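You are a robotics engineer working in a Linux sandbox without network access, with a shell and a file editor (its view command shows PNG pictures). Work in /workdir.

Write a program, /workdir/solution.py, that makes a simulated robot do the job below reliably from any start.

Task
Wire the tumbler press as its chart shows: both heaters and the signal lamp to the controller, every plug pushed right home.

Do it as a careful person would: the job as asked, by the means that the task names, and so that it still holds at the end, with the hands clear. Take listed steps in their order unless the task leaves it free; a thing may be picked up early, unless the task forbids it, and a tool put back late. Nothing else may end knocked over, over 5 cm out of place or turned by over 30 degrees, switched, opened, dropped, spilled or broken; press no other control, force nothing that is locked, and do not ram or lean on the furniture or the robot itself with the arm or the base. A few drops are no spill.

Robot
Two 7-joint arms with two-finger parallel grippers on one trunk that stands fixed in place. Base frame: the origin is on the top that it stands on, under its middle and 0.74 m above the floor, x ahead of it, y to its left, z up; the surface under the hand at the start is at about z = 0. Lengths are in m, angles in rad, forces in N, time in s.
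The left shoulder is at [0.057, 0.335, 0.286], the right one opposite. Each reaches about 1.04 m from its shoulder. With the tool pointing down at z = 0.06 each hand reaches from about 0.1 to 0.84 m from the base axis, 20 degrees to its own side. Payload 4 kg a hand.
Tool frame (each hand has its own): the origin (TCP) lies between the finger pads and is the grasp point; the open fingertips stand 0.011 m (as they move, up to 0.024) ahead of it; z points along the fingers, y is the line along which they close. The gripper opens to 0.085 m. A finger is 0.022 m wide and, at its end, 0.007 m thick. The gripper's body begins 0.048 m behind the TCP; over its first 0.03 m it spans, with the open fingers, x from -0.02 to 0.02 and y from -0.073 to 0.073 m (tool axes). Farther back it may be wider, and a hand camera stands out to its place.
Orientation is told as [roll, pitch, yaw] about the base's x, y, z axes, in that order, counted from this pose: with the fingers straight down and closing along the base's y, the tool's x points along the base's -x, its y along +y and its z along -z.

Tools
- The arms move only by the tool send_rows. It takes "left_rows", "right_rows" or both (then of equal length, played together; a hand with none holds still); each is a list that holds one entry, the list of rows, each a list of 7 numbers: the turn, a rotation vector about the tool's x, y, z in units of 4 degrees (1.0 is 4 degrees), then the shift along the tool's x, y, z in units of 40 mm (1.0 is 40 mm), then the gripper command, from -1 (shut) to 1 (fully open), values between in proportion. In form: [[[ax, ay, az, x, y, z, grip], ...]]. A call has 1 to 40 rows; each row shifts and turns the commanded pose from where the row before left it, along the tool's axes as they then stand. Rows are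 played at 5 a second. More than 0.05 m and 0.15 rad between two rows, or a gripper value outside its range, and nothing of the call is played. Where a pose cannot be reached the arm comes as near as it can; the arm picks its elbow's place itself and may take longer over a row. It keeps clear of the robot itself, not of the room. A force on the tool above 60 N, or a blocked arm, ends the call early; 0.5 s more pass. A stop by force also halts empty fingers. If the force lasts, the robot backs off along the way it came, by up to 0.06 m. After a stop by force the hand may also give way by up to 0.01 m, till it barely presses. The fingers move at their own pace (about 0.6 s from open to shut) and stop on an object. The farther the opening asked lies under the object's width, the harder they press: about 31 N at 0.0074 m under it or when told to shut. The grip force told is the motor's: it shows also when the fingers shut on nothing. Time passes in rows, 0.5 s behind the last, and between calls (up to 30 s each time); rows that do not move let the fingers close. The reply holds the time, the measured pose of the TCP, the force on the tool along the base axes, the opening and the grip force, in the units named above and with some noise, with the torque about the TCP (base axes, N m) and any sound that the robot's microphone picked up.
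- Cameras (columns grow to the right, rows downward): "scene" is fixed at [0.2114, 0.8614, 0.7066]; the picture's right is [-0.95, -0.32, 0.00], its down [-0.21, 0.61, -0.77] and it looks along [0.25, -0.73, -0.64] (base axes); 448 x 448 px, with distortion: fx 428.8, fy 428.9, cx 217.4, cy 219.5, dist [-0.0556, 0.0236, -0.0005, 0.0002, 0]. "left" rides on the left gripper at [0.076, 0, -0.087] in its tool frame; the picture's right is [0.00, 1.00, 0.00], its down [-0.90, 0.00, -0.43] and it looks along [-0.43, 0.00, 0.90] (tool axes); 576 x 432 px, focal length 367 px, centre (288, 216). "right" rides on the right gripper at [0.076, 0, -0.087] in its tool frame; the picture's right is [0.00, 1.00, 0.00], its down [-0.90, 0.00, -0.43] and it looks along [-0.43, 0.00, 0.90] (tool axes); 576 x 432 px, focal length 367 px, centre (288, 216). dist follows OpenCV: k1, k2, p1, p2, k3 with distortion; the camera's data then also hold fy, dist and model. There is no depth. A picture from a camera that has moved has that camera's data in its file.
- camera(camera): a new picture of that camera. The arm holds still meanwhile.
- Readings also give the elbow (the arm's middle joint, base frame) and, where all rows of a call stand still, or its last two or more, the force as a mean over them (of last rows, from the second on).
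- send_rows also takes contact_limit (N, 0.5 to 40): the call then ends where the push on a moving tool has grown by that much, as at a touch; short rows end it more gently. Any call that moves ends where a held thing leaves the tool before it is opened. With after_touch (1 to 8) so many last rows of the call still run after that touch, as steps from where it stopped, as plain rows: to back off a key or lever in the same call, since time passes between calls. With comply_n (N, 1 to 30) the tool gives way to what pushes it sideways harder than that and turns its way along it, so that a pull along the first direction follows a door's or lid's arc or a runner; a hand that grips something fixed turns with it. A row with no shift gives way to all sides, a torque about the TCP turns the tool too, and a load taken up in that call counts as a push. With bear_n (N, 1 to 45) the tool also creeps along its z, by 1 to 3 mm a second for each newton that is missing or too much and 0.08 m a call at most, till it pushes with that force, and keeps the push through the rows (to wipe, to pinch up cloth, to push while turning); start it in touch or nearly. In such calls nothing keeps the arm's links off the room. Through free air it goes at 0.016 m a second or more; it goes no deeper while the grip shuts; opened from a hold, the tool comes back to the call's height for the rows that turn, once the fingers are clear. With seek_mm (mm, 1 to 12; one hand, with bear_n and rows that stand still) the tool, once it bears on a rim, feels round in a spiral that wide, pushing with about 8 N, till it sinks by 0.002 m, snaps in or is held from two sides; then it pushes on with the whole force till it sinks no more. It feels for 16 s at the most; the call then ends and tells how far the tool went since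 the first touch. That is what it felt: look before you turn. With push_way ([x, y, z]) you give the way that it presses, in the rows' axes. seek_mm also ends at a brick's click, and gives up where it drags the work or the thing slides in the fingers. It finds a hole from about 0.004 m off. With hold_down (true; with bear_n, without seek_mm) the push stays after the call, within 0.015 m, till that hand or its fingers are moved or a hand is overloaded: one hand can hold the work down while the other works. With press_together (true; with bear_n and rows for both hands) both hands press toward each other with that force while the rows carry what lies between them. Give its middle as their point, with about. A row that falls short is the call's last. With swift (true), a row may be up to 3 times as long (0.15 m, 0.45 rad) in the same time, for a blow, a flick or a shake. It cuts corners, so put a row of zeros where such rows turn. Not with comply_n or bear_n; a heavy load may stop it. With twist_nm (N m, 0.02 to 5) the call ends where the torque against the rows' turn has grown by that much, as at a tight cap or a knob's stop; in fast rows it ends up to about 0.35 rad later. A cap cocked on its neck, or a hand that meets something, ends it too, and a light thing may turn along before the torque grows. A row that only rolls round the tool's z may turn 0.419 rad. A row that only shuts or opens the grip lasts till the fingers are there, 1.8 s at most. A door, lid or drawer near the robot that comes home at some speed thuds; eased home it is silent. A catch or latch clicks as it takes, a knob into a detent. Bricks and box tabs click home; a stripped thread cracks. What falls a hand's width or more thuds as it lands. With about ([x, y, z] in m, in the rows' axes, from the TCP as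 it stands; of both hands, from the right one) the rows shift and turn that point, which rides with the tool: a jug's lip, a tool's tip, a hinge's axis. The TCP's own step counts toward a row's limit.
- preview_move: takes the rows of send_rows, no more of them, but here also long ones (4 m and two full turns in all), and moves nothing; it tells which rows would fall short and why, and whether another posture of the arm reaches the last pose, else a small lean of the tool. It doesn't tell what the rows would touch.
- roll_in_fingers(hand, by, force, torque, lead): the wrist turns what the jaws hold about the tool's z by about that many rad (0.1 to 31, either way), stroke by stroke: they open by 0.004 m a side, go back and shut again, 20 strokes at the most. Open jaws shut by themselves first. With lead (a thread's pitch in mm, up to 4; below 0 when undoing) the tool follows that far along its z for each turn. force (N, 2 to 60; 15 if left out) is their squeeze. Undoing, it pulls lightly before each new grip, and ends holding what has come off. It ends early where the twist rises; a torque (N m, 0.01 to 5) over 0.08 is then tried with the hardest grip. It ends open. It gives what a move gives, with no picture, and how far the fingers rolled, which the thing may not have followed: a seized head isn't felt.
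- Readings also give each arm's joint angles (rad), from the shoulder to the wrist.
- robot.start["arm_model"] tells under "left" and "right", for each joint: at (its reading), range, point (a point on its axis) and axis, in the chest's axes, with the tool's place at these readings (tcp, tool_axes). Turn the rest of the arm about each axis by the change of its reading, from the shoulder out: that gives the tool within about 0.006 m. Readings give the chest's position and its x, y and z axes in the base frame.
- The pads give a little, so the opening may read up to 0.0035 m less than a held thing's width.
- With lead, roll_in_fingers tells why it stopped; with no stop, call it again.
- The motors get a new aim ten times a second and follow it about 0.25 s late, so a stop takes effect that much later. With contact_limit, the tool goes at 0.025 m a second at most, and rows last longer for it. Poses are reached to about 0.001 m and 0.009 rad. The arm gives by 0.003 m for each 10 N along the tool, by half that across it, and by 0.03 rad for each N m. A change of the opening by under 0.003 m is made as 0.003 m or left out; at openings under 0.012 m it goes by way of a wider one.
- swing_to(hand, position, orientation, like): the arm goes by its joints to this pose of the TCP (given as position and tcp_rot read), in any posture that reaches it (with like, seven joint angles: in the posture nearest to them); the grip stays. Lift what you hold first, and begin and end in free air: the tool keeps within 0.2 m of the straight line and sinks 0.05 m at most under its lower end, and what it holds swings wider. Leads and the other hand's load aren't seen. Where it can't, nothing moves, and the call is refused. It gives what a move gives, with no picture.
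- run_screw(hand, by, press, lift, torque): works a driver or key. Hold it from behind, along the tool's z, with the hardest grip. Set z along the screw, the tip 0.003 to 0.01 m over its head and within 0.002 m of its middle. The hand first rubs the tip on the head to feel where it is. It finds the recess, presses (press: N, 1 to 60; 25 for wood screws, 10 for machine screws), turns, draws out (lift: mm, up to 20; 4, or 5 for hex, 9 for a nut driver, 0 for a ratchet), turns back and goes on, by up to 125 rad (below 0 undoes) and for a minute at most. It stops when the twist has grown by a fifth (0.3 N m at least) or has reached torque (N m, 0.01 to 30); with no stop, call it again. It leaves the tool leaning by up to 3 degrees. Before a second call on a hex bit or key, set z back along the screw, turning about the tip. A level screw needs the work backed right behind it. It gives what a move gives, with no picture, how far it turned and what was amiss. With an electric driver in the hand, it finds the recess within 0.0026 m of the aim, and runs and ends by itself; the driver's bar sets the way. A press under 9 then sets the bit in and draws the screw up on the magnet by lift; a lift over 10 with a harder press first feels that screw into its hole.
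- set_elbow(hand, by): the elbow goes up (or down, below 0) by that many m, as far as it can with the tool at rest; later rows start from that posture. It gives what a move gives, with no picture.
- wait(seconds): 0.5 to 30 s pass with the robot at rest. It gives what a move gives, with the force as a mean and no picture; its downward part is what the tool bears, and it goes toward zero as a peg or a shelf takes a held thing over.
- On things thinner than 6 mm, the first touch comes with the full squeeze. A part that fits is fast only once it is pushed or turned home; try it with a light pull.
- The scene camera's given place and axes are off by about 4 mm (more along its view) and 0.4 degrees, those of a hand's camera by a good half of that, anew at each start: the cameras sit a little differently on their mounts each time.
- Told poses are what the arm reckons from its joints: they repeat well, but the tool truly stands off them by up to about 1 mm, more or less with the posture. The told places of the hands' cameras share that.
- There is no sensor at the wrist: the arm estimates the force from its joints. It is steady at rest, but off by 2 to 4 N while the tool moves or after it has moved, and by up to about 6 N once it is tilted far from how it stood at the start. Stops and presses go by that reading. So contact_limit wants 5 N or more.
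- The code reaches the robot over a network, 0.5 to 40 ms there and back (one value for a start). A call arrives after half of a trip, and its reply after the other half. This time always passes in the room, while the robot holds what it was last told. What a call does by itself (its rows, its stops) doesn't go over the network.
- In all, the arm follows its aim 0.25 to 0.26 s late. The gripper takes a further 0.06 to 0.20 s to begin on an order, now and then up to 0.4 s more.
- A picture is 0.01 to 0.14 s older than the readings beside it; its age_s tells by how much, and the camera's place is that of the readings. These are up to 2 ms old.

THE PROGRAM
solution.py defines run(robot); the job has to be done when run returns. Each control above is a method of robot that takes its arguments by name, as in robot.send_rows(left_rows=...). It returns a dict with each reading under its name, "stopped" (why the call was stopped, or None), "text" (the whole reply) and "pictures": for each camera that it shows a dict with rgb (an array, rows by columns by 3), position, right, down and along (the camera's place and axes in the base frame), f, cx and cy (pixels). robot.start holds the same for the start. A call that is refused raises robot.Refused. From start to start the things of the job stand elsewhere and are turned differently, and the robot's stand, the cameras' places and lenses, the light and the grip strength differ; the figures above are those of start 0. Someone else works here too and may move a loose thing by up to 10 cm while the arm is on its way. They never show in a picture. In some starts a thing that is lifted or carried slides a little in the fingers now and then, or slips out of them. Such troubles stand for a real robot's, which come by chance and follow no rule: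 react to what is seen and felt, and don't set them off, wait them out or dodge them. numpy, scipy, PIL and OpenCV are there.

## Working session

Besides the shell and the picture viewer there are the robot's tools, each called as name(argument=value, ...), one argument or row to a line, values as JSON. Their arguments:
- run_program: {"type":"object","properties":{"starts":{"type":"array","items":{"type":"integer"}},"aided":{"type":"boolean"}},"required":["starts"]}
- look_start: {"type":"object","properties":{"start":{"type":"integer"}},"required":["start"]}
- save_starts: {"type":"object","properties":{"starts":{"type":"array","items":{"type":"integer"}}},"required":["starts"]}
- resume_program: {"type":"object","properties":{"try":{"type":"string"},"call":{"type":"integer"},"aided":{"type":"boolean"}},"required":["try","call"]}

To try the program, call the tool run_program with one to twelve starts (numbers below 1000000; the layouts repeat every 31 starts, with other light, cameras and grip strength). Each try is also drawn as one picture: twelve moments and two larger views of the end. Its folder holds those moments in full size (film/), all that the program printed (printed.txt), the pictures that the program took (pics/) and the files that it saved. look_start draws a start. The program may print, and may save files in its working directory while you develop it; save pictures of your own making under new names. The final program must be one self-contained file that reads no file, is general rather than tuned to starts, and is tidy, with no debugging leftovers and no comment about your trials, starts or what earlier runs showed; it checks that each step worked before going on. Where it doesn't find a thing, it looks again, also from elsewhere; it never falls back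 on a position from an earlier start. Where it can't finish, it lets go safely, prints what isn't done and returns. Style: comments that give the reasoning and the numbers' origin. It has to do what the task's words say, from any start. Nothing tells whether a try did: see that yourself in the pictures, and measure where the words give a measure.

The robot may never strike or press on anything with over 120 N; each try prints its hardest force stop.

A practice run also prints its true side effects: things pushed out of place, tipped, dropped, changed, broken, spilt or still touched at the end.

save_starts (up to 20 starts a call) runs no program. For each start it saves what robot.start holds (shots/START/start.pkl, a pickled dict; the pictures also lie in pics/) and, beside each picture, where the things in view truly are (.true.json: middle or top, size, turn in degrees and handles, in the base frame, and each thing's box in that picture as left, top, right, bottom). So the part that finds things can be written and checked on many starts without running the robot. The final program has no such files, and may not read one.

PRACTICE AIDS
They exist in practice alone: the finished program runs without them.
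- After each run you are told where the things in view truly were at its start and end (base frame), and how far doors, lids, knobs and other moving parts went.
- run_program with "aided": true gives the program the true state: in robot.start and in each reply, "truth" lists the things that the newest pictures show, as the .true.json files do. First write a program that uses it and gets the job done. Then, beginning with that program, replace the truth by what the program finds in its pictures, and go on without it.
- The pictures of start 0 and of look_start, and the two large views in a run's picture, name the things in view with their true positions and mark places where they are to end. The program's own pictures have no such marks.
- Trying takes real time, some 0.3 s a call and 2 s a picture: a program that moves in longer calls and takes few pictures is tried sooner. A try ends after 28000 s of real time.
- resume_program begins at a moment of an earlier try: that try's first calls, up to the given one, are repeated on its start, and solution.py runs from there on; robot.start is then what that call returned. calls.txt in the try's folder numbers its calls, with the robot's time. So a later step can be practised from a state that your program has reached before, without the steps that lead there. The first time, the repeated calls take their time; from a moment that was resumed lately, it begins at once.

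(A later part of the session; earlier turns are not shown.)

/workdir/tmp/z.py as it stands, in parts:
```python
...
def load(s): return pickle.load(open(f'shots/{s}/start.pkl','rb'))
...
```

run_program(
  starts=[6],
  aided=true,
)

```text
start 6: the program ran to its end; ended at 18 s after 16 calls; force stops 0; side effects: none; picture: runs/004_start6/film.png
truly, at the start (base frame, m): heater lead middle [0.621, -0.225, 0.004]; heater plug middle [0.788, -0.31, 0.008], turned -119.0 degrees; heater plug middle [0.449, -0.153, 0.008], turned 70.0 degrees; probe lead middle [0.505, -0.184, 0.003]; probe plug middle [0.638, -0.318, 0.006], turned -136.0 degrees; probe plug middle [0.373, -0.048, 0.006], turned 45.0 degrees; lamp lead middle [0.443, -0.002, 0.004]; lamp plug middle [0.579, -0.13, 0.006], turned -133.0 degrees; lamp plug middle [0.31, 0.13, 0.008], turned 44.0 degrees; heater lead middle [0.28, 0.174, 0.005]; heater plug middle [0.374, 0.013, 0.008], turned -150.0 degrees; heater plug middle [0.181, 0.332, 0.008], turned 31.0 degrees; probe lead middle [0.273, 0.126, 0.003]; probe plug middle [0.437, 0.035, 0.006], turned -126.0 degrees; probe plug middle [0.108, 0.215, 0.006], turned 61.0 degrees
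truly, at the end (base frame, m): heater lead middle [0.621, -0.225, 0.004]; heater plug middle [0.788, -0.31, 0.008], turned -119.0 degrees; heater plug middle [0.449, -0.153, 0.008], turned 70.0 degrees; probe lead middle [0.505, -0.184, 0.003]; probe plug middle [0.638, -0.318, 0.006], turned -136.0 degrees; probe plug middle [0.373, -0.048, 0.006], turned 45.0 degrees; lamp lead middle [0.443, -0.002, 0.004]; lamp plug middle [0.579, -0.13, 0.006], turned -133.0 degrees; lamp plug middle [0.31, 0.13, 0.008], turned 44.0 degrees; heater lead middle [0.28, 0.174, 0.005]; heater plug middle [0.374, 0.013, 0.008], turned -150.0 degrees; heater plug middle [0.181, 0.332, 0.008], turned 31.0 degrees; probe lead middle [0.273, 0.126, 0.003]; probe plug middle [0.437, 0.035, 0.006], turned -126.0 degrees; probe plug middle [0.108, 0.215, 0.006], turned 61.0 degrees
.34, 0.298, 1.211, -0.585] F [-1.5, -2.0, 1.8] t 17.8 None
{'stopped': None, 'text': 'every row is in reach', 'every row is in reach': '', 'truth': [{'name': 'heater lead', 'centre': [0.621, -0.225, 0.004], 'corners': [[0.469, -0.16, 0.008], [0.77, -0.3, 0.008], [0.77, -0.3, 0.008], [0.469, -0.16, 0.008]], 'top_z': 0.009}, {'name': 'heater plug', 'centre': [0.788, -0.31, 0.008], 'size': [0.016, 0.016, 0.046], 'yaw': -119.0, 'tilt': 90, 'foot_top_z': [0.0, 0.016]}, {'name': 'heater plug', 'centre': [0.449, -0.153, 0.008], 'size': [0.016, 0.016, 0.046], 'yaw': 70.0, 'tilt': 90, 'foot_top_z': [0.0, 0.016]}, {'name': 'probe lead', 'centre': [0.505, -0.184, 0.003], 'corners': [[0.621, -0.302, 0.006], [0.621, -0.302, 0.006], [0.389, -0.065, 0.006], [0.389, -0.065, 0.006]], 'top_z': 0.007}, {'name': 'probe plug', 'centre': [0.638, -0.318, 0.006], 'size': [0.013, 0.013, 0.05], 'yaw': -136.0, 'tilt': 90, 'foot_top_z': [-0.001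, 0.014]}, {'name': 'probe plug', 'centre': [0.373, -0.048, 0.006], 'size': [0.013, 0.013, 0.05], 'yaw': 45.0, 'tilt': 90, 'foot_top_z': [-0.001, 0.014]}, {'name': 'lamp lead', 'centre': [0.443, -0.002, 0.004], 'corners': [[0.325, 0.115, 0.009], [0.564, -0.116, 0.006], [0.564, -0.116, 0.006], [0.325, 0.115, 0.009]], 'top_z': 0.01}, {'name': 'lamp plug', 'centre': [0.579, -0.13, 0.006], 'size': [0.018, 0.012, 0.045], 'yaw': -133.0, 'tilt': 90, 'foot_top_z': [0.0, 0.012]}, {'name': 'lamp plug', 'centre': [0.31, 0.13, 0.008], 'size': [0.018, 0.012, 0.045], 'yaw': 44.0, 'tilt': 86, 'foot_top_z': [-0.001, 0.016]}, {'name': 'heater lead', 'centre': [0.28, 0.174, 0.005], 'corners': [[0.364, 0.031, 0.008], [0.364, 0.031, 0.008], [0.192, 0.315, 0.008], [0.192, 0.315, 0.008]], 'top_z': 0.009}, {'name': 'heater plug', 'centre': [0.374, 0.013, 0.008], 'size': [0.016, 0.016, 0.046], 'yaw': -150.0, 'tilt': 90, 'foot_top_z': [-0.001, 0.017]}, {'name': 'heater plug', 'centre': [0.181, 0.332, 0.008], 'size': [0.016, 0.016, 0.046], 'yaw': 31.0, 'tilt': 90, 'foot_top_z': [-0.001, 0.017]}, {'name': 'probe lead', 'centre': [0.273, 0.126, 0.003], 'corners': [[0.128, 0.204, 0.006], [0.418, 0.048, 0.006], [0.418, 0.048, 0.006], [0.128, 0.204, 0.006]], 'top_z': 0.007}, {'name': 'probe plug', 'centre': [0.437, 0.035, 0.006], 'size': [0.013, 0.013, 0.05], 'yaw': -126.0, 'tilt': 90, 'foot_top_z': [-0.001, 0.014]}, {'name': 'probe plug', 'centre': [0.108, 0.215, 0.006], 'size': [0.013, 0.013, 0.05], 'yaw': 61.0, 'tilt': 90, 'foot_top_z': [-0.001, 0.014]}], 'pictures': {}}
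```

```bash
cd /workdir; ls -R runs/004_start6 | head -60; cut -c1-400 runs/004_start6/printed.txt; cat runs/004_start6/calls.txt | cut -c1-200
```

```text
runs/004_start6:
calls.txt
film
film.png
log.pkl
pics
printed.txt
solution.py

runs/004_start6/film:
00_0s.png
01_0s.png
02_6s.png
03_6s.png
04_11s.png
05_11s.png
06_17s.png
07_17s.png
08_18s.png
09_18s.png
10_18s.png
11_18s.png

runs/004_start6/pics:
000_left.json
000_left.png
000_right.json
000_right.png
000_scene.json
000_scene.png
005_right.json
005_right.png
008_right.json
008_right.png
010_right.json
010_right.png
012_right.json
012_right.png
015_right.json
015_right.png
017_right.json
017_right.png
018_scene.json
018_scene.png
dict_keys(['stopped', 'text', 'time', 'left_position', 'left_tcp_rot', 'left_force', 'left_torque', 'left_grip_width', 'left_finger_force', 'left_joint angles', 'left_elbow', 'right_position', 'right_tcp_rot', 'right_force', 'right_torque', 'right_grip_width', 'right_finger_force', 'right_joint angles', 'right_elbow', 'chest position', 'chest axes', 'truth', 'pictures', 'arm_model'])
go right [ 0.4771 -0.2611  0.36  ] err [-0.2  0.   0.9] [ 0.002 -0.001 -0.002] q [-0.576, 0.506, -1.246, 1.358, 0.478, 1.6, 2.531] F [1.1, -0.6, 1.0] t 0.9 None
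dict_keys(['stopped', 'text', 'time', 'left_position', 'left_tcp_rot', 'left_force', 'left_torque', 'left_grip_width', 'left_finger_force', 'left_joint angles', 'left_elbow', 'right_position', 'right_tcp_rot', 'right_force', 'right_torque', 'right_grip_width', 'right_finger_force', 'right_joint angles', 'right_elbow', "right joints allow a turn about the tool's z of", 'chest position', 'chest axes
time: 0.9
left_position: [0.4397, 0.1344, 0.3013]
left_tcp_rot: [0.0, 0.0, 0.0]
left_force: [-0.1, 0.2, 0.2]
left_torque: [-0.02, -0.04, -0.02]
left_grip_width: 0.0853
left_finger_force: 0.0
left_joint angles: [0.049, 0.356, -0.604, 1.508, 0.204, 1.34, 2.471]
left_elbow: [0.2041, 0.3302, 0.681]
right_position: [0.4769, -0.2611, 0.3609]
right_tcp_rot: [0.002, -0.003, -0.002]
right_force: [1.1, -0.6, 1.0]
right_torque: [0.11, 0.14, 0.04]
right_grip_width: 0.0853
right_finger_force: 0.1
right_joint angles: [-0.576, 0.506, -1.246, 1.358, 0.478, 1.6, 2.531]
right_elbow: [0.2219, -0.446, 0.657]
right joints allow a turn about the tool's z of: [6.109, -1.047]
chest position: [0.0001, -0.0, 0.2858]
chest axes: [[1.0, 0.0, 0.0], [0.0, 1.0, 0.0], [0.0, 0.0, 1.0]]
go left [0.3  0.55 0.36] err [ 0.5 -0.5 -0.1] [0. 0. 0.] q [-1.784, 0.677, -1.897, 1.63, 0.644, 1.724, 3.061] F [-1.8, -1.7, 2.1] t 5.5 None
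go right [ 0.5015 -0.0052  0.33  ] err [ 0.   0.4 -0.4] [ 0.002 -0.004 -0.002] q [0.405, 0.635, -0.51, 0.962, 0.297, 1.602, -0.019] F [1.0, -0.1, 2.1] t 9.4 None
{'stopped': None, 'text': 'taken', 'taken': '', 'truth': [{'name': 'heater lead', 'centre': [0.621, -0.225, 0.004], 'corners': [[0.469, -0.16, 0.008], [0.77, -0.3, 0.008], [0.77, -0.3, 0.008], [0.469, -0.16, 0.008]], 'top_z': 0.009}, {'name': 'heater plug', 'centre': [0.788, -0.31, 0.008], 'size': [0.016, 0.016, 0.046], 'yaw': -119.0, 'tilt': 90, 'foot_top_z': [0.0, 0.016]}, {'name': 'heater plug'
go right [ 0.4875 -0.0196  0.12  ] err [-0.2 -0.6  0.2] [-0.     0.006  0.002] q [0.457, 0.96, -0.447, 1.068, 0.365, 1.494, -0.07] F [0.1, -1.1, 2.1] t 11.2 None
go right [ 0.4388 -0.0698  0.06  ] err [-0.7 -0.1 -0.1] [-0.003 -0.003 -0.   ] q [0.382, 0.904, -0.459, 1.443, 0.407, 1.199, -0.15] F [0.0, 0.6, 0.9] t 12.4 None
go right [ 0.5822 -0.2091  0.06  ] err [ 0.4  0.  -0.8] [-0.    -0.    -0.004] q [0.126, 1.019, -0.398, 1.14, 0.464, 1.346, 0.227] F [1.4, -0.5, 0.7] t 14.1 None
go right [0.324  0.0417 0.06  ] err [-0.9 -0.8  0.5] [-0.006 -0.003 -0.002] q [0.667, 0.902, -0.473, 1.456, 0.328, 1.175, -0.412] F [-0.6, 0.5, 1.6] t 16.7 None
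go right [0.2379 0.1253 0.06  ] err [-1.5 -0.5  0.2] [ 0.002 -0.002  0.008] q [0.88, 0.956, -0.503, 1.34, 0.298, 1.211, -0.585] F [-1.5, -2.0, 1.8] t 17.8 None
{'stopped': None, 'text': 'every row is in reach', 'every row is in reach': '', 'truth': [{'name': 'heater lead', 'centre': [0.621, -0.225, 0.004], 'corners': [[0.469, -0.16, 0.008], [0.77, -0.3, 0.008], [0.77, -0.3, 0.008], [0.469, -0.16, 0.008]], 'top_z': 0.009}, {'name': 'heater plug', 'centre': [0.788, -0.31, 0.008], 'size': [0.016, 0.016, 0.046], 'yaw': -119.0, 'tilt': 90, 'foot_top_z': [0.0,
1 0.9 s send_rows
2 5.5 s send_rows
3 9.4 s send_rows
4 9.4 s camera
5 11.2 s send_rows
6 11.2 s camera
7 12.4 s send_rows
8 12.4 s camera
9 14.1 s send_rows
10 14.2 s camera
11 16.7 s send_rows
12 16.7 s camera
13 17.8 s send_rows
14 17.8 s camera
15 17.9 s camera
16 17.9 s preview_move
```

```bash
cd /workdir; cat > dev/mont.py <<'E'
import sys,cv2,numpy as np
def mont(ims,out,cols=3,scale=1.0):
    h=max(i.shape[0] for i in ims); w=max(i.shape[1] for i in ims)
    ims=[cv2.copyMakeBorder(i,0,h-i.shape[0],0,w-i.shape[1],cv2.BORDER_CONSTANT) for i in ims]
    while len(ims)%cols: ims.append(ims[0]*0)
    m=np.vstack([np.hstack(ims[i:i+cols]) for i in range(0,len(ims),cols)])
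    if scale!=1: m=cv2.resize(m,None,fx=scale,fy=scale,interpolation=cv2.INTER_CUBIC if scale>1 else cv2.INTER_AREA)
    cv2.imwrite(out,m)
if __name__=='__main__':
    cols=int(sys.argv[1]); sc=float(sys.argv[2]); ims=[]
    for f in sys.argv[3:]:
        i=cv2.imread(f); cv2.putText(i,f.split('/')[-1][:-4],(3,14),0,0.5,(0,255,0),1); ims.append(i)
    mont(ims,'/workdir/tmp/m.png',cols,sc)
E
python3 dev/mont.py 3 1 runs/004_start6/pics/0{05,08,10,12,15,17}_right.png
```

```text
(no output)
```

View /workdir/tmp/m.png

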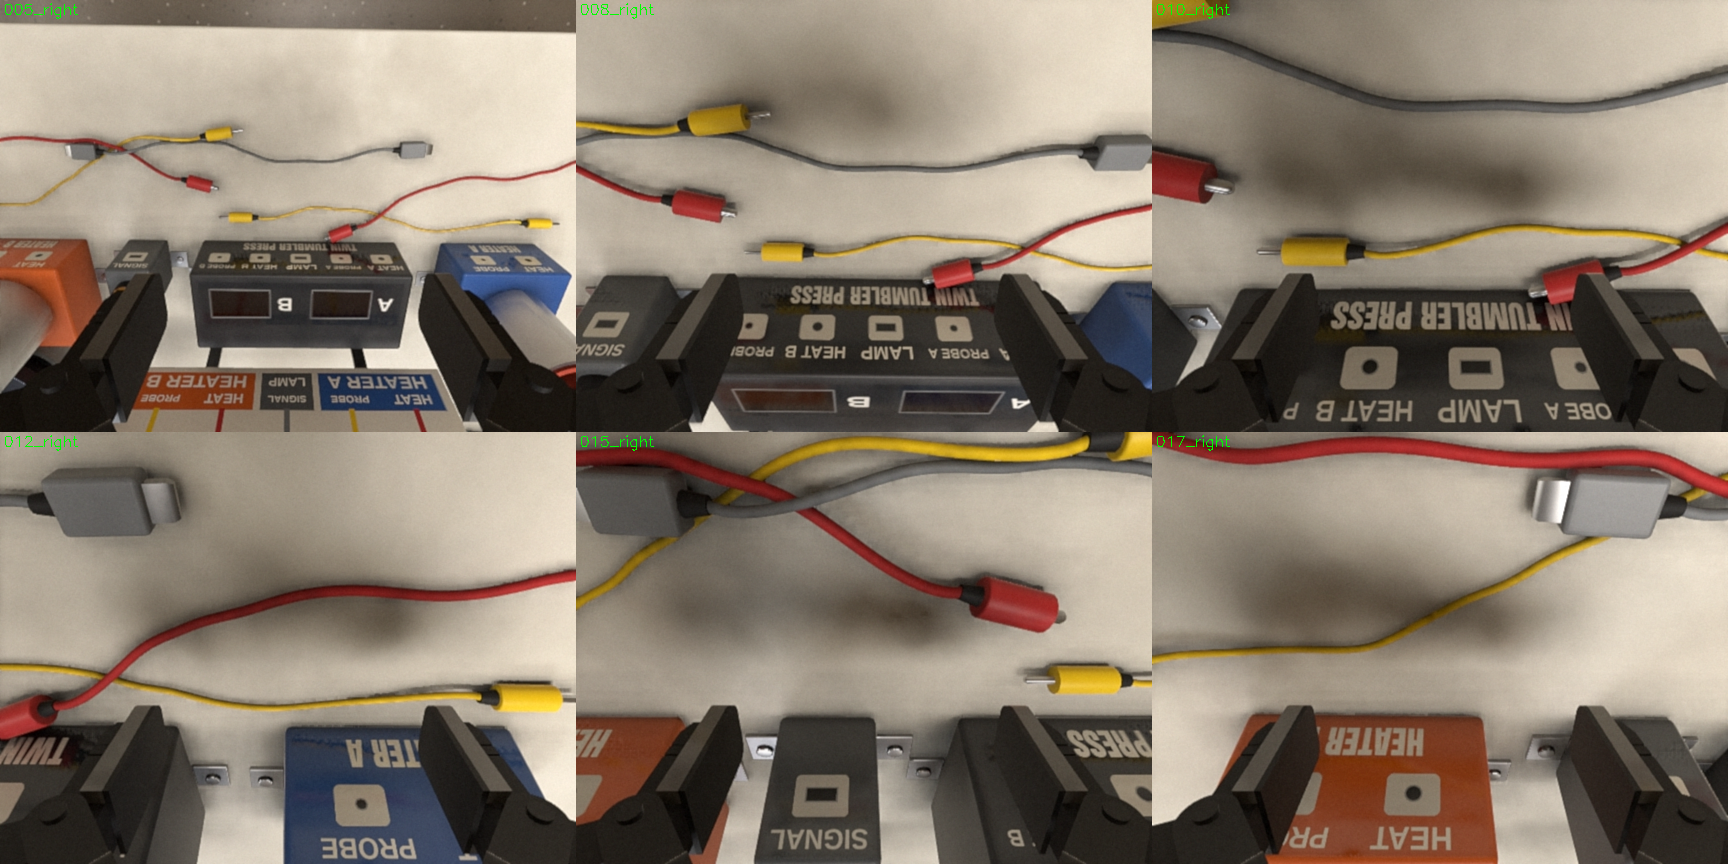

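```bash
cd /workdir; cat > dev/geo.py <<'E'
import pickle,numpy as np,cv2
def ray(p,uv):
    uv=np.array(uv,float)
    x=(uv[...,0]-p['cx'])/p['f']; y=(uv[...,1]-p['cy'])/p.get('fy',p['f'])
    if 'dist' in p:
        q=cv2.undistortPoints(np.stack([x,y],-1).reshape(-1,1,2),np.eye(3),np.array(p['dist'])).reshape(uv.shape); x,y=q[...,0],q[...,1]
    d=x[...,None]*p['right']+y[...,None]*p['down']+p['along']
    return d/np.linalg.norm(d,axis=-1,keepdims=True)
def proj(p,X):
    X=np.array(X,float)-p['position']; z=X@p['along']; x=X@p['right']/z; y=X@p['down']/z
    if 'dist' in p:
        k1,k2,p1,p2,k3=p['dist']; r=x*x+y*y; k=1+k1*r+k2*r*r+k3*r**3
        x,y=x*k+2*p1*x*y+p2*(r+2*x*x), y*k+p1*(r+2*y*y)+2*p2*x*y
    return np.stack([p['cx']+p['f']*x,p['cy']+p.get('fy',p['f'])*y],-1)
def onz(p,uv,z=0):
    d=ray(p,uv); return p['position']+d*((z-p['position'][2])/d[...,2:3])
def tri(obs):
    A=np.zeros((3,3)); b=np.zeros(3)
    for p,uv in obs:
        d=ray(p,uv); M=np.eye(3)-np.outer(d,d); A+=M; b+=M@p['position']
    X=np.linalg.solve(A,b); return X,[np.round(proj(p,X)-uv,1) for p,uv in obs]
E
cat > tmp/t.py <<'E'
import sys; sys.path.insert(0,'dev')
from geo import *
np.set_printoptions(precision=4,suppress=True)
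L=pickle.load(open('runs/004_start6/log.pkl','rb')); P=[l['pic'] for l in L]
a=onz(P[0],(201,241)); b=onz(P[0],(397,242)); print(a,b,np.linalg.norm(a-b))
u=(a-b)/np.linalg.norm(a-b); n=np.array([u[1],-u[0],0]); c=(a+b)/2; print(np.degrees(np.arctan2(n[1],n[0])))
def loc(X): return np.array([(X-c)@u,(X-c)@n,X[2]])
for nm,uv in dict(A0=(541,244),A1=(440,243),L0=(168,240),L1=(124,239),B0=(88,239)).items(): print(nm,loc(onz(P[0],uv)))
for nm,o in dict(lamp=[(0,(300,259)),(1,(885-576,327)),(2,(1476-1152,367))],hb=[(0,(260,258)),(1,(817-576,326)),(2,(1369-1152,367))],pa=[(0,(341,260)),(1,(953-576,328)),(2,(1580-1152,368))],
   Ap=[(0,(483,261)),(3,(361,804-432))],sig=[(0,(135,257)),(4,(821-576,795-432)),(1,(606-576,323))],Bh=[(0,(38,256)),(5,(1413-1152,793-432))]).items():
    X,r=tri([(P[i],uv) for i,uv in o]); print(nm,loc(X),r)
def onn(p,uv,nn=0):
    d=ray(p,uv); return p['position']+d*((nn-(p['position']-c)@n)/(d@n))
for nm,uv in dict(ha=(382,261),pb=(220,258),Ah=(526,261),ctop=(192,277),Atop=(436,277),Atop2=(570,276)).items(): print(nm,loc(onn(P[0],uv)))
print('plate',[loc(onn(P[2],(x-1152,y))) for x,y in [(1342,346),(1397,346),(1340,389),(1397,389),(1461,360),(1492,375)]])
S=pickle.load(open('shots/6/start.pkl','rb'))['pictures']['scene']
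# ortho top view
for z,name in [(0,'o0')]:
    U,N=np.meshgrid(np.arange(-0.5,0.5,0.001),np.arange(-0.25,0.35,0.001))
    X=c+U[...,None]*u+N[...,None]*n
for nm,uv in dict(charttr=(690/4,50+68/4),chartbr=(700/4,50+385/4),lever=(960/4,50+130/4),cylB=(913/4,50+215/4),lamp=(815/4,50+372/4),cylA=(160/4,50+595/4),leverA=(230/4,50+472/4)).items():
    print(nm,[loc(onn(S,uv,k)) for k in (-0.025,-0.05,-0.12)])
print([loc(onz(P[0],uv,0.065)) for uv in [(197,346),(403,347)]], loc(onz(P[0],(290,22))))
E
python3 tmp/t.py
```

```text
[ 0.312  -0.0392  0.    ] [ 0.4928 -0.2178  0.    ] 0.25418212030411674
45.345873931516465
A0 [-0.3151 -0.0019  0.    ]
A1 [-0.1832 -0.0012  0.    ]
L0 [0.1696 0.0012 0.    ]
L1 [0.2262 0.0024 0.    ]
B0 [0.2727 0.0021 0.    ]
lamp [-0.0008  0.0004  0.0429] [array([ 0.8, -0.1]), array([0. , 0.3]), array([-2.3, -0.3])]
hb [0.0473 0.0016 0.0434] [array([0.4, 0.1]), array([-0.1,  0.3]), array([-0.8, -0.6])]
pa [-0.0493 -0.0006  0.0427] [array([ 0.5, -0.2]), array([0.1, 0.6]), array([-1.6, -0.4])]
Ap [-0.2197 -0.002   0.0423] [array([0.6, 0.2]), array([-1.2, -0.8])]
sig [0.1943 0.0033 0.0442] [array([ 0.8, -0.4]), array([-2.1,  0.2]), array([-0. ,  0.9])]
Bh [0.3071 0.0051 0.0455] [array([ 1. , -0.6]), array([-1.8,  2.2])]
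ha [-0.0969  0.      0.0461]
pb [ 0.0957 -0.      0.0412]
Ah [-0.2688  0.      0.0445]
ctop [ 0.1198 -0.      0.0806]
Atop [-0.1491  0.      0.0784]
Atop2 [-0.2998 -0.      0.0753]
plate [array([0.0616, 0.    , 0.0327]), array([ 0.0353, -0.    ,  0.0326]), array([ 0.0586, -0.    ,  0.0528]), array([0.0336, 0.    , 0.0528]), array([0.0049, 0.    , 0.0395]), array([-0.0089,  0.    ,  0.0465])]
charttr [array([ 0.0811, -0.025 ,  0.3462]), array([ 0.1089, -0.05  ,  0.3348]), array([ 0.1868, -0.12  ,  0.3026])]
chartbr [array([ 0.0761, -0.025 ,  0.1714]), array([ 0.1037, -0.05  ,  0.1532]), array([ 0.181 , -0.12  ,  0.1025])]
lever [array([ 0.3265, -0.025 ,  0.2469]), array([ 0.3636, -0.05  ,  0.2316]), array([ 0.4675, -0.12  ,  0.1889])]
cylB [array([ 0.2775, -0.025 ,  0.207 ]), array([ 0.3128, -0.05  ,  0.1903]), array([ 0.4115, -0.12  ,  0.1433])]
lamp [array([ 0.1785, -0.025 ,  0.1397]), array([ 0.21  , -0.05  ,  0.1204]), array([ 0.2982, -0.12  ,  0.0662])]
cylA [array([-0.2723, -0.025 ,  0.2104]), array([-0.2579, -0.05  ,  0.1938]), array([-0.2177, -0.12  ,  0.1472])]
leverA [array([-0.2264, -0.025 ,  0.2495]), array([-0.2103, -0.05  ,  0.2344]), array([-0.1653, -0.12  ,  0.192 ])]
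[array([ 0.1293, -0.1162,  0.065 ]), array([-0.1328, -0.1165,  0.065 ])] [0.0141 0.2518 0.    ]
```

```bash
cd /workdir; cat > tmp/t.py <<'E'
import sys; sys.path.insert(0,'dev')
from geo import *; from mont import mont
ims=[]
for s,h in [(0,'left'),(9,'left'),(21,'left'),(10,'left'),(20,'left'),(4,'left')]:
    d=pickle.load(open(f'shots/{s}/start.pkl','rb')); S=d['pictures']['scene']; p=np.array(d[h+'_position'])
    c=proj(S,p+[0,0,0.08]); k=4
    M=np.array([[k,0,280-k*c[0]],[0,k,280-k*c[1]]]); im=cv2.warpAffine(S['rgb'][:,:,::-1],M,(560,560),flags=cv2.INTER_CUBIC)
    im=(255*(im/255.)**0.6).astype(np.uint8)
    for z in (0,0.05,0.1,0.15):
        for x in (-0.1,-0.05,0,0.05,0.1):
            q=proj(S,p+[x,0,z])*k+M[:,2]; cv2.circle(im,tuple(int(v) for v in q),2,(0,255,0) if x>0 else (0,0,255),-1)
    ims.append(im)
mont(ims,'tmp/m.png')
E
python3 tmp/t.py
```

```text
(no output)
```

View /workdir/tmp/m.png

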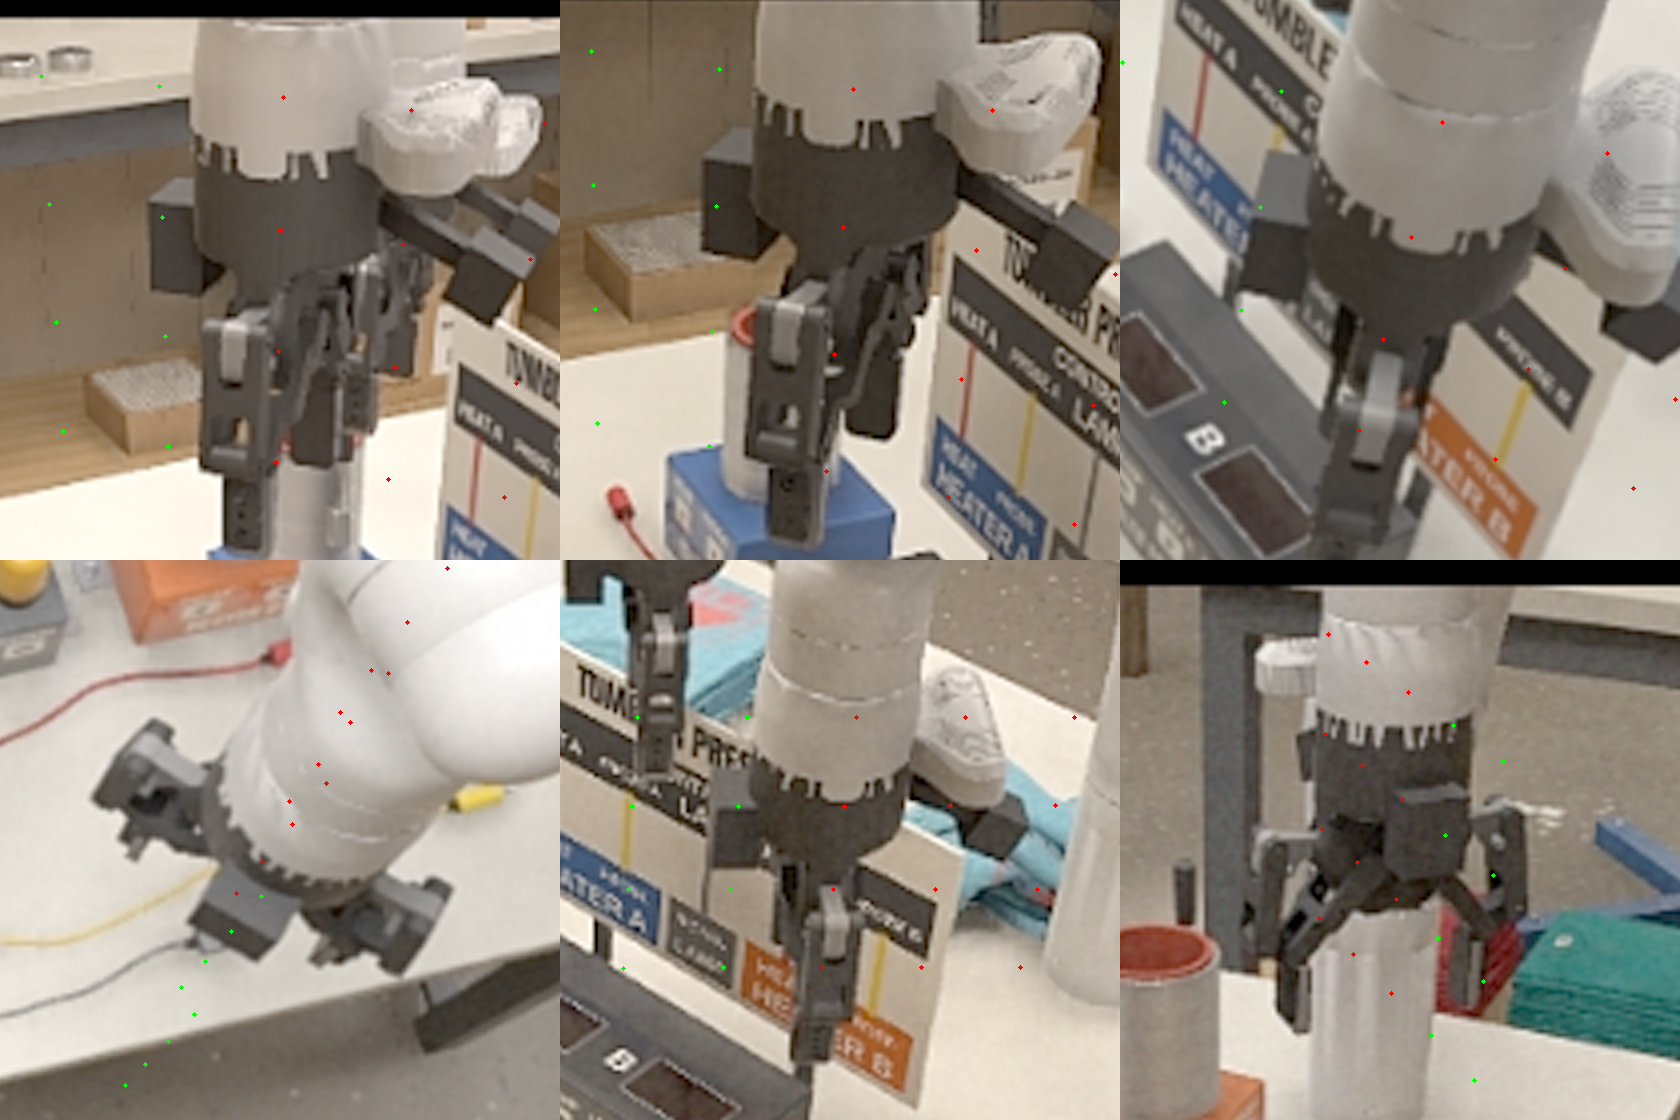

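```bash
cd /workdir; cat > dev/base.py <<'E'
import math, time, pickle
import numpy as np, cv2
from scipy.spatial.transform import Rotation as Rot
np.set_printoptions(precision=4,suppress=True,linewidth=200)
R0=np.diag([-1.,1.,-1.])
def rz(a): return Rot.from_euler('z',a).as_matrix()
def ry(a): return Rot.from_euler('y',a).as_matrix()
def rx(a): return Rot.from_euler('x',a).as_matrix()
def hand_R(yaw,lean=0.,roll=0.): return rz(yaw)@rx(roll)@ry(-lean)@R0
def wrap(a): return (a+math.pi)%(2*math.pi)-math.pi
class Bot:
    def __init__(s,robot):
        s.r=robot; s.last=robot.start; s.grip={'left':1.,'right':1.}; s.log=[]; s.yaw={'left':0.,'right':0.}; s.truth=robot.start.get('truth')
    def pose(s,h):
        return np.array(s.last[h+'_position']), Rot.from_euler('xyz',s.last[h+'_tcp_rot']).as_matrix()@R0
    def ang(s,h):
        p,R=s.pose(h); y,r,l=Rot.from_matrix(R@R0).as_euler('ZXY')
        return np.array([s.yaw[h]+wrap(y-s.yaw[h]),-l,r])
    def rows(s,h,way,step=0.04,astep=0.13):
        p0,Ra=s.pose(h); a0=s.ang(h); out=[]; p,R=p0,Ra
        for p1,a1 in way:
            p1=np.array(p1,float); a1=np.array(list(a1)+[0]*(3-len(a1)),float)
            n=max(1,int(math.ceil(max(np.linalg.norm(p1-p0)/step,np.linalg.norm(a1-a0)/astep))))
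            for i in range(1,n+1):
                q=p0+(p1-p0)*i/n; Q=hand_R(*(a0+(a1-a0)*i/n))
                out.append(list(Rot.from_matrix(R.T@Q).as_rotvec()/math.radians(4))+list(R.T@(q-p)/0.04)+[s.grip[h]]); p,R=q,Q
            p0,a0=p1,a1
        s.yaw[h]=a0[0]
        return out
    def send(s,h,rows,**k):
        for i in range(0,len(rows),40):
            s.last=s.r.send_rows(**{h+'_rows':[[[float(x) for x in r] for r in rows[i:i+40]]]},**k)
            ex=[l for l in s.last['text'].split('\n') if not l.startswith(('left','right','time','chest'))]
            if ex: print('   >>',ex)
        if 'truth' in s.last: s.truth=s.last['truth']
        return s.last
    def rep(s,h,t=''):
        print(t,h,s.pose(h)[0],s.ang(h),'F',s.last[h+'_force'],'T',s.last[h+'_torque'],'w',s.last[h+'_grip_width'],s.last[h+'_finger_force'],'t',s.last['time'],s.last['stopped'])
    def go(s,h,p,a,step=0.04,**k):
        s.send(h,s.rows(h,[(p,a)],step),**k)
        q,Q=s.pose(h)
        print('go',h,np.round(p,4),'err',np.round((q-p)*1000,1),np.round(Rot.from_matrix(Q@hand_R(*a).T).as_rotvec(),3),'F',s.last[h+'_force'],'w',s.last[h+'_grip_width'],'t',s.last['time'],s.last['stopped'])
    def setgrip(s,h,w,n=4):
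        s.grip[h]=max(-1,min(1,w/0.085*2-1)); s.send(h,[[0]*6+[s.grip[h]]]*n); s.rep(h,'grip')
    def pic(s,c,name=''):
        r=s.r.camera(camera=c); p=r['pictures'][c]
        if 'truth' in r: s.truth=r['truth']
        s.log.append(dict(name=name,cam=c,pic=p,truth=s.truth,last={k:v for k,v in s.last.items() if k!='pictures'}))
        pickle.dump(s.log,open('log.pkl','wb'))
        return p
    def tr(s,name,near=None):
        l=[t for t in s.truth if t['name']==name]
        if near is not None: l=[min(l,key=lambda t:np.linalg.norm(np.array(t['centre'])-near))]
        print('  truth',[(t['centre'],t['yaw'],t['tilt']) for t in l]); return l
E
cat > dev/e2.py <<'E'
def run(robot):
    b=Bot(robot); h='right'; Z=np.array([0,0,1.])
    p,R=b.pose(h); b.go(h,[p[0],p[1],0.36],[0])
    b.go('left',[0.35,0.5,0.36],[0])
    th=math.radians(45.9); n=np.array([math.cos(th),math.sin(th),0]); u=np.array([-n[1],n[0],0])
    c=np.array([0.4024,-0.1285,0]); Y=th-math.pi; L=math.radians(20)
    t=b.tr('lamp plug',np.array([0.579,-0.13,0]))[0]; y=math.radians(t['yaw']+90); d=np.array([math.cos(y),math.sin(y),0]); P=np.array(t['centre'])
    G=P-0.008*d; G[2]=0.028
    b.go(h,G+0.3*Z,[y,L]); b.setgrip(h,0.035)
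    b.go(h,G+0.06*Z,[y,L]); b.pic(h)
    for i in range(2): b.go(h,G+0.06*Z,[y,L])
    for i in range(2): b.send(h,[[0]*6+[b.grip[h]]]*2); b.rep(h)
    b.go(h,G+0.004*Z,[y,L],step=0.02); b.pic(h)
    b.go(h,G-0.008*Z,[y,L],step=0.002,contact_limit=6)
    q=b.pose(h)[0]; b.go(h,q+0.002*Z,[y,L])
    b.setgrip(h,0); b.pic(h); b.tr('lamp plug')
    b.go(h,G+0.05*Z,[y,L],step=0.02); b.pic(h); b.tr('lamp plug')
    S=c-0.0008*u+0.043*Z
    T=S+0.06*n+0.02*Z
    b.go(h,T,[Y,L],step=0.02); b.pic(h); b.tr('lamp plug'); b.pic('scene'); b.tr('lamp plug')
    b.go(h,T-0.02*n,[Y,L],step=0.02); b.pic(h); b.tr('lamp plug')
E
cat dev/base.py dev/e2.py > solution.py
```

```text
(no output)
```

run_program(
  starts=[6],
  aided=true,
)

```text
start 6: the program ran to its end; ended at 26 s after 23 calls; force stops 0; side effects: tp lead a is still touched; picture: runs/005_start6/film.png
truly, at the start (base frame, m): heater lead middle [0.621, -0.225, 0.004]; heater plug middle [0.788, -0.31, 0.008], turned -119.0 degrees; heater plug middle [0.449, -0.153, 0.008], turned 70.0 degrees; probe lead middle [0.505, -0.184, 0.003]; probe plug middle [0.638, -0.318, 0.006], turned -136.0 degrees; probe plug middle [0.373, -0.048, 0.006], turned 45.0 degrees; lamp lead middle [0.443, -0.002, 0.004]; lamp plug middle [0.579, -0.13, 0.006], turned -133.0 degrees; lamp plug middle [0.31, 0.13, 0.008], turned 44.0 degrees; heater lead middle [0.28, 0.174, 0.005]; heater plug middle [0.374, 0.013, 0.008], turned -150.0 degrees; heater plug middle [0.181, 0.332, 0.008], turned 31.0 degrees; probe lead middle [0.273, 0.126, 0.003]; probe plug middle [0.437, 0.035, 0.006], turned -126.0 degrees; probe plug middle [0.108, 0.215, 0.006], turned 61.0 degrees
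truly, at the end (base frame, m): heater lead middle [0.621, -0.225, 0.004]; heater plug middle [0.788, -0.31, 0.008], turned -119.0 degrees; heater plug middle [0.449, -0.153, 0.008], turned 70.0 degrees; probe lead middle [0.505, -0.184, 0.003]; probe plug middle [0.638, -0.318, 0.006], turned -136.0 degrees; probe plug middle [0.373, -0.048, 0.007], turned 45.0 degrees; lamp lead middle [0.394, 0.006, 0.011]; lamp plug middle [0.425, -0.105, 0.043], turned 136.0 degrees; lamp plug middle [0.304, 0.136, 0.007], turned 51.0 degrees; heater lead middle [0.28, 0.174, 0.005]; heater plug middle [0.374, 0.013, 0.008], turned -150.0 degrees; heater plug middle [0.182, 0.333, 0.008], turned 31.0 degrees; probe lead middle [0.273, 0.126, 0.003]; probe plug middle [0.437, 0.035, 0.007], turned -128.0 degrees; probe plug middle [0.108, 0.215, 0.006], turned 61.0 degrees
0. 0.] F [-2.1, -1.4, 0.0] w 0.0853 t 5.0 None
  truth [([0.579, -0.13, 0.006], -133.0, 90)]
go right [ 0.5731 -0.1245  0.328 ] err [-0.3 -0.2 -0.5] [ 0.002  0.002 -0.002] F [-0.1, -1.5, 2.2] w 0.0853 t 7.7 None
grip right [ 0.5727 -0.1247  0.3275] [-0.752  0.346  0.   ] F [-0.3, -1.5, 2.3] T [0.26, -0.02, 0.33] w 0.0356 0.0 t 10.3 None
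go right [ 0.5731 -0.1245  0.088 ] err [1.3 0.2 0.1] [-0.003 -0.004 -0.004] F [0.8, 0.4, 3.3] w 0.0356 t 12.0 None
go right [ 0.5731 -0.1245  0.088 ] err [-0.2  0.   0. ] [0.001 0.005 0.004] F [0.5, 0.7, 2.8] w 0.0356 t 12.8 None
go right [ 0.5731 -0.1245  0.088 ] err [0.1 0.1 0.1] [-0.001  0.003  0.004] F [0.8, 0.4, 3.0] w 0.0356 t 13.5 None
 right [ 0.5732 -0.1244  0.0881] [-0.746   0.347  -0.0028] F [0.4, 0.5, 2.8] T [0.03, 0.19, 0.23] w 0.0356 0.0 t 14.4 None
 right [ 0.5732 -0.1244  0.0881] [-0.746   0.347  -0.0028] F [0.7, 0.6, 3.0] T [0.03, 0.24, 0.21] w 0.0356 0.1 t 15.3 None
go right [ 0.5731 -0.1245  0.032 ] err [-0.   0.  -0.2] [-0.002 -0.005 -0.005] F [-0.1, -0.1, 2.5] w 0.0356 t 16.6 None
   >> ["stopped in row 6 (right hand): the force on the tool changed by as much as was asked; the commanded pose now lies on the row's line, as far along as the tool got"]
go right [ 0.5731 -0.1245  0.02  ] err [-0.  -0.4  5.8] [-0.001 -0.004 -0.005] F [-1.1, 0.2, 1.5] w 0.0356 t 18.4 stopped in row 6 (right hand): the force on the tool changed by as much as was asked; the commanded pose now lies on the row's line, as far along as the tool got
go right [ 0.5731 -0.1249  0.0278] err [ 0.3 -0.4  0. ] [0.008 0.005 0.005] F [-0.9, 0.7, 2.0] w 0.0356 t 19.1 None
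grip right [ 0.5734 -0.1253  0.0278] [-0.748   0.342   0.0028] F [-0.8, 0.7, 2.1] T [0.07, -0.09, 0.05] w 0.0179 39.6 t 20.8 None
  truth [([0.578, -0.13, 0.006], -134.0, 91), ([0.31, 0.13, 0.008], 44.0, 86)]
go right [ 0.5731 -0.1245  0.078 ] err [-0.5  0.6 -0.2] [0.001 0.005 0.005] F [0.3, 0.4, 2.1] w 0.0179 t 21.9 None
  truth [([0.577, -0.129, 0.056], -133.0, 91), ([0.31, 0.13, 0.008], 44.0, 86)]
go right [ 0.4447 -0.086   0.063 ] err [ 1.1  0.2 -0.9] [ 0.002 -0.006 -0.004] F [0.4, -1.6, -0.4] w 0.0179 t 25.1 None
  truth [([0.441, -0.091, 0.041], 135.0, 91), ([0.304, 0.136, 0.007], 51.0, 87)]
  truth [([0.441, -0.091, 0.041], 135.0, 91), ([0.304, 0.136, 0.007], 51.0, 87)]
go right [ 0.4308 -0.1003  0.063 ] err [-0.9  0.8  0.9] [-0.006  0.001 -0.002] F [0.4, -1.0, 0.2] w 0.0179 t 26.1 None
  truth [([0.425, -0.105, 0.043], 136.0, 91), ([0.304, 0.136, 0.007], 51.0, 87)]
```

```bash
cd /workdir; python3 dev/mont.py 3 1 $(ls runs/005_start6/pics/*.png | tail -n +4 | tail -6)
```

```text
(no output)
```

View /workdir/tmp/m.png

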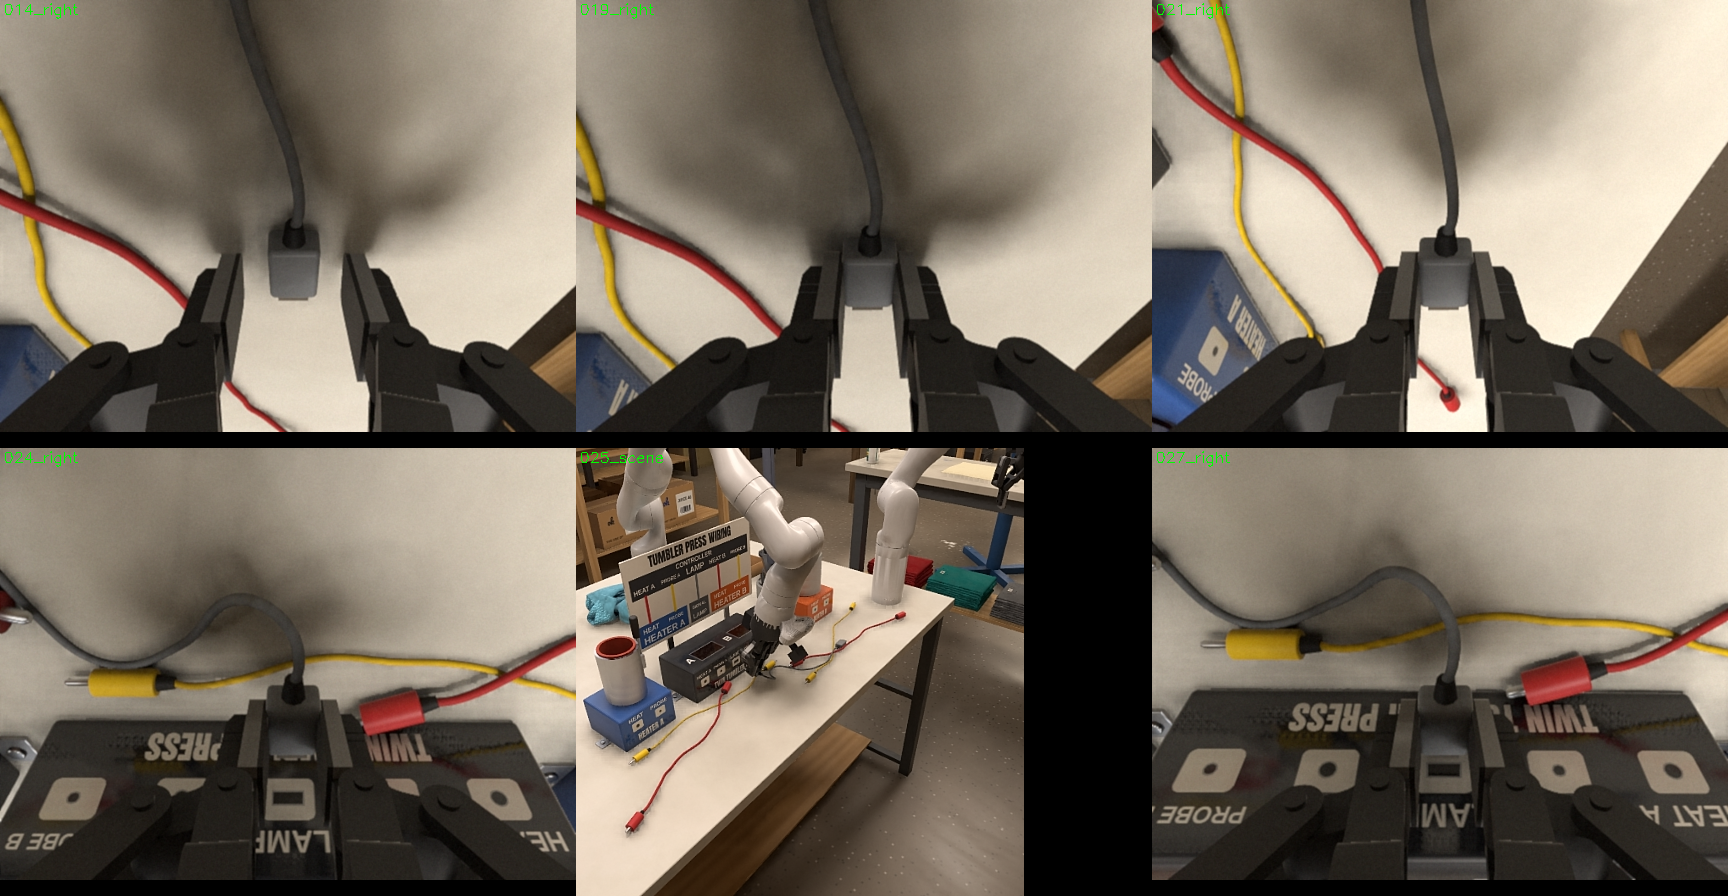

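```bash
cd /workdir; cat > dev/e3.py <<'E'
def run(robot):
    b=Bot(robot); h='right'; Z=np.array([0,0,1.])
    b.last=robot.wait(seconds=0.5); b.grip[h]=-1; b.yaw[h]=-2.3
    th=math.radians(45.9); n=np.array([math.cos(th),math.sin(th),0]); u=np.array([-n[1],n[0],0])
    c=np.array([0.4024,-0.1285,0]); Y=th-math.pi; L=math.radians(20)
    S=c-0.0008*u+0.043*Z
    T=S+0.036*n+0.0215*Z
    for i in range(2): b.go(h,T,[Y,L])
    R=b.pose(h)[1]
    def loc(): 
        p=b.pose(h)[0]-S; F=np.array(b.last[h+'_force']); print('   tcp',np.round([p@u*1000,p@n*1000,p[2]*1000],1),'F',np.round([F@u,F@n,F[2]],1),b.last[h+'_torque'],b.ang(h),b.last[h+'_grip_width'])
    for i in range(14):
        b.send(h,[[0,0,0]+list(R.T@(-n*0.002)/0.04)+[-1]]+[[0]*6+[-1]]*2); loc()
        F=np.array(b.last[h+'_force'])
        if i%3==2: b.pic(h); b.tr('lamp plug',S)
        if F@n>35: break
    b.pic(h); b.tr('lamp plug',S)
    b.send(h,[[0,0,0]+list(R.T@(n*0.003)/0.04)+[-1]]+[[0]*6+[-1]]*2); loc()
    b.setgrip(h,0.03); loc()
    p=b.pose(h)[0]; b.go(h,p+0.05*Z,[Y,L]); b.pic(h); b.tr('lamp plug')
    b.go(h,p+0.12*Z,[Y,0]); b.pic(h); b.tr('lamp plug')
E
cat dev/base.py dev/e3.py > solution.py
```

```text
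(no output)
```

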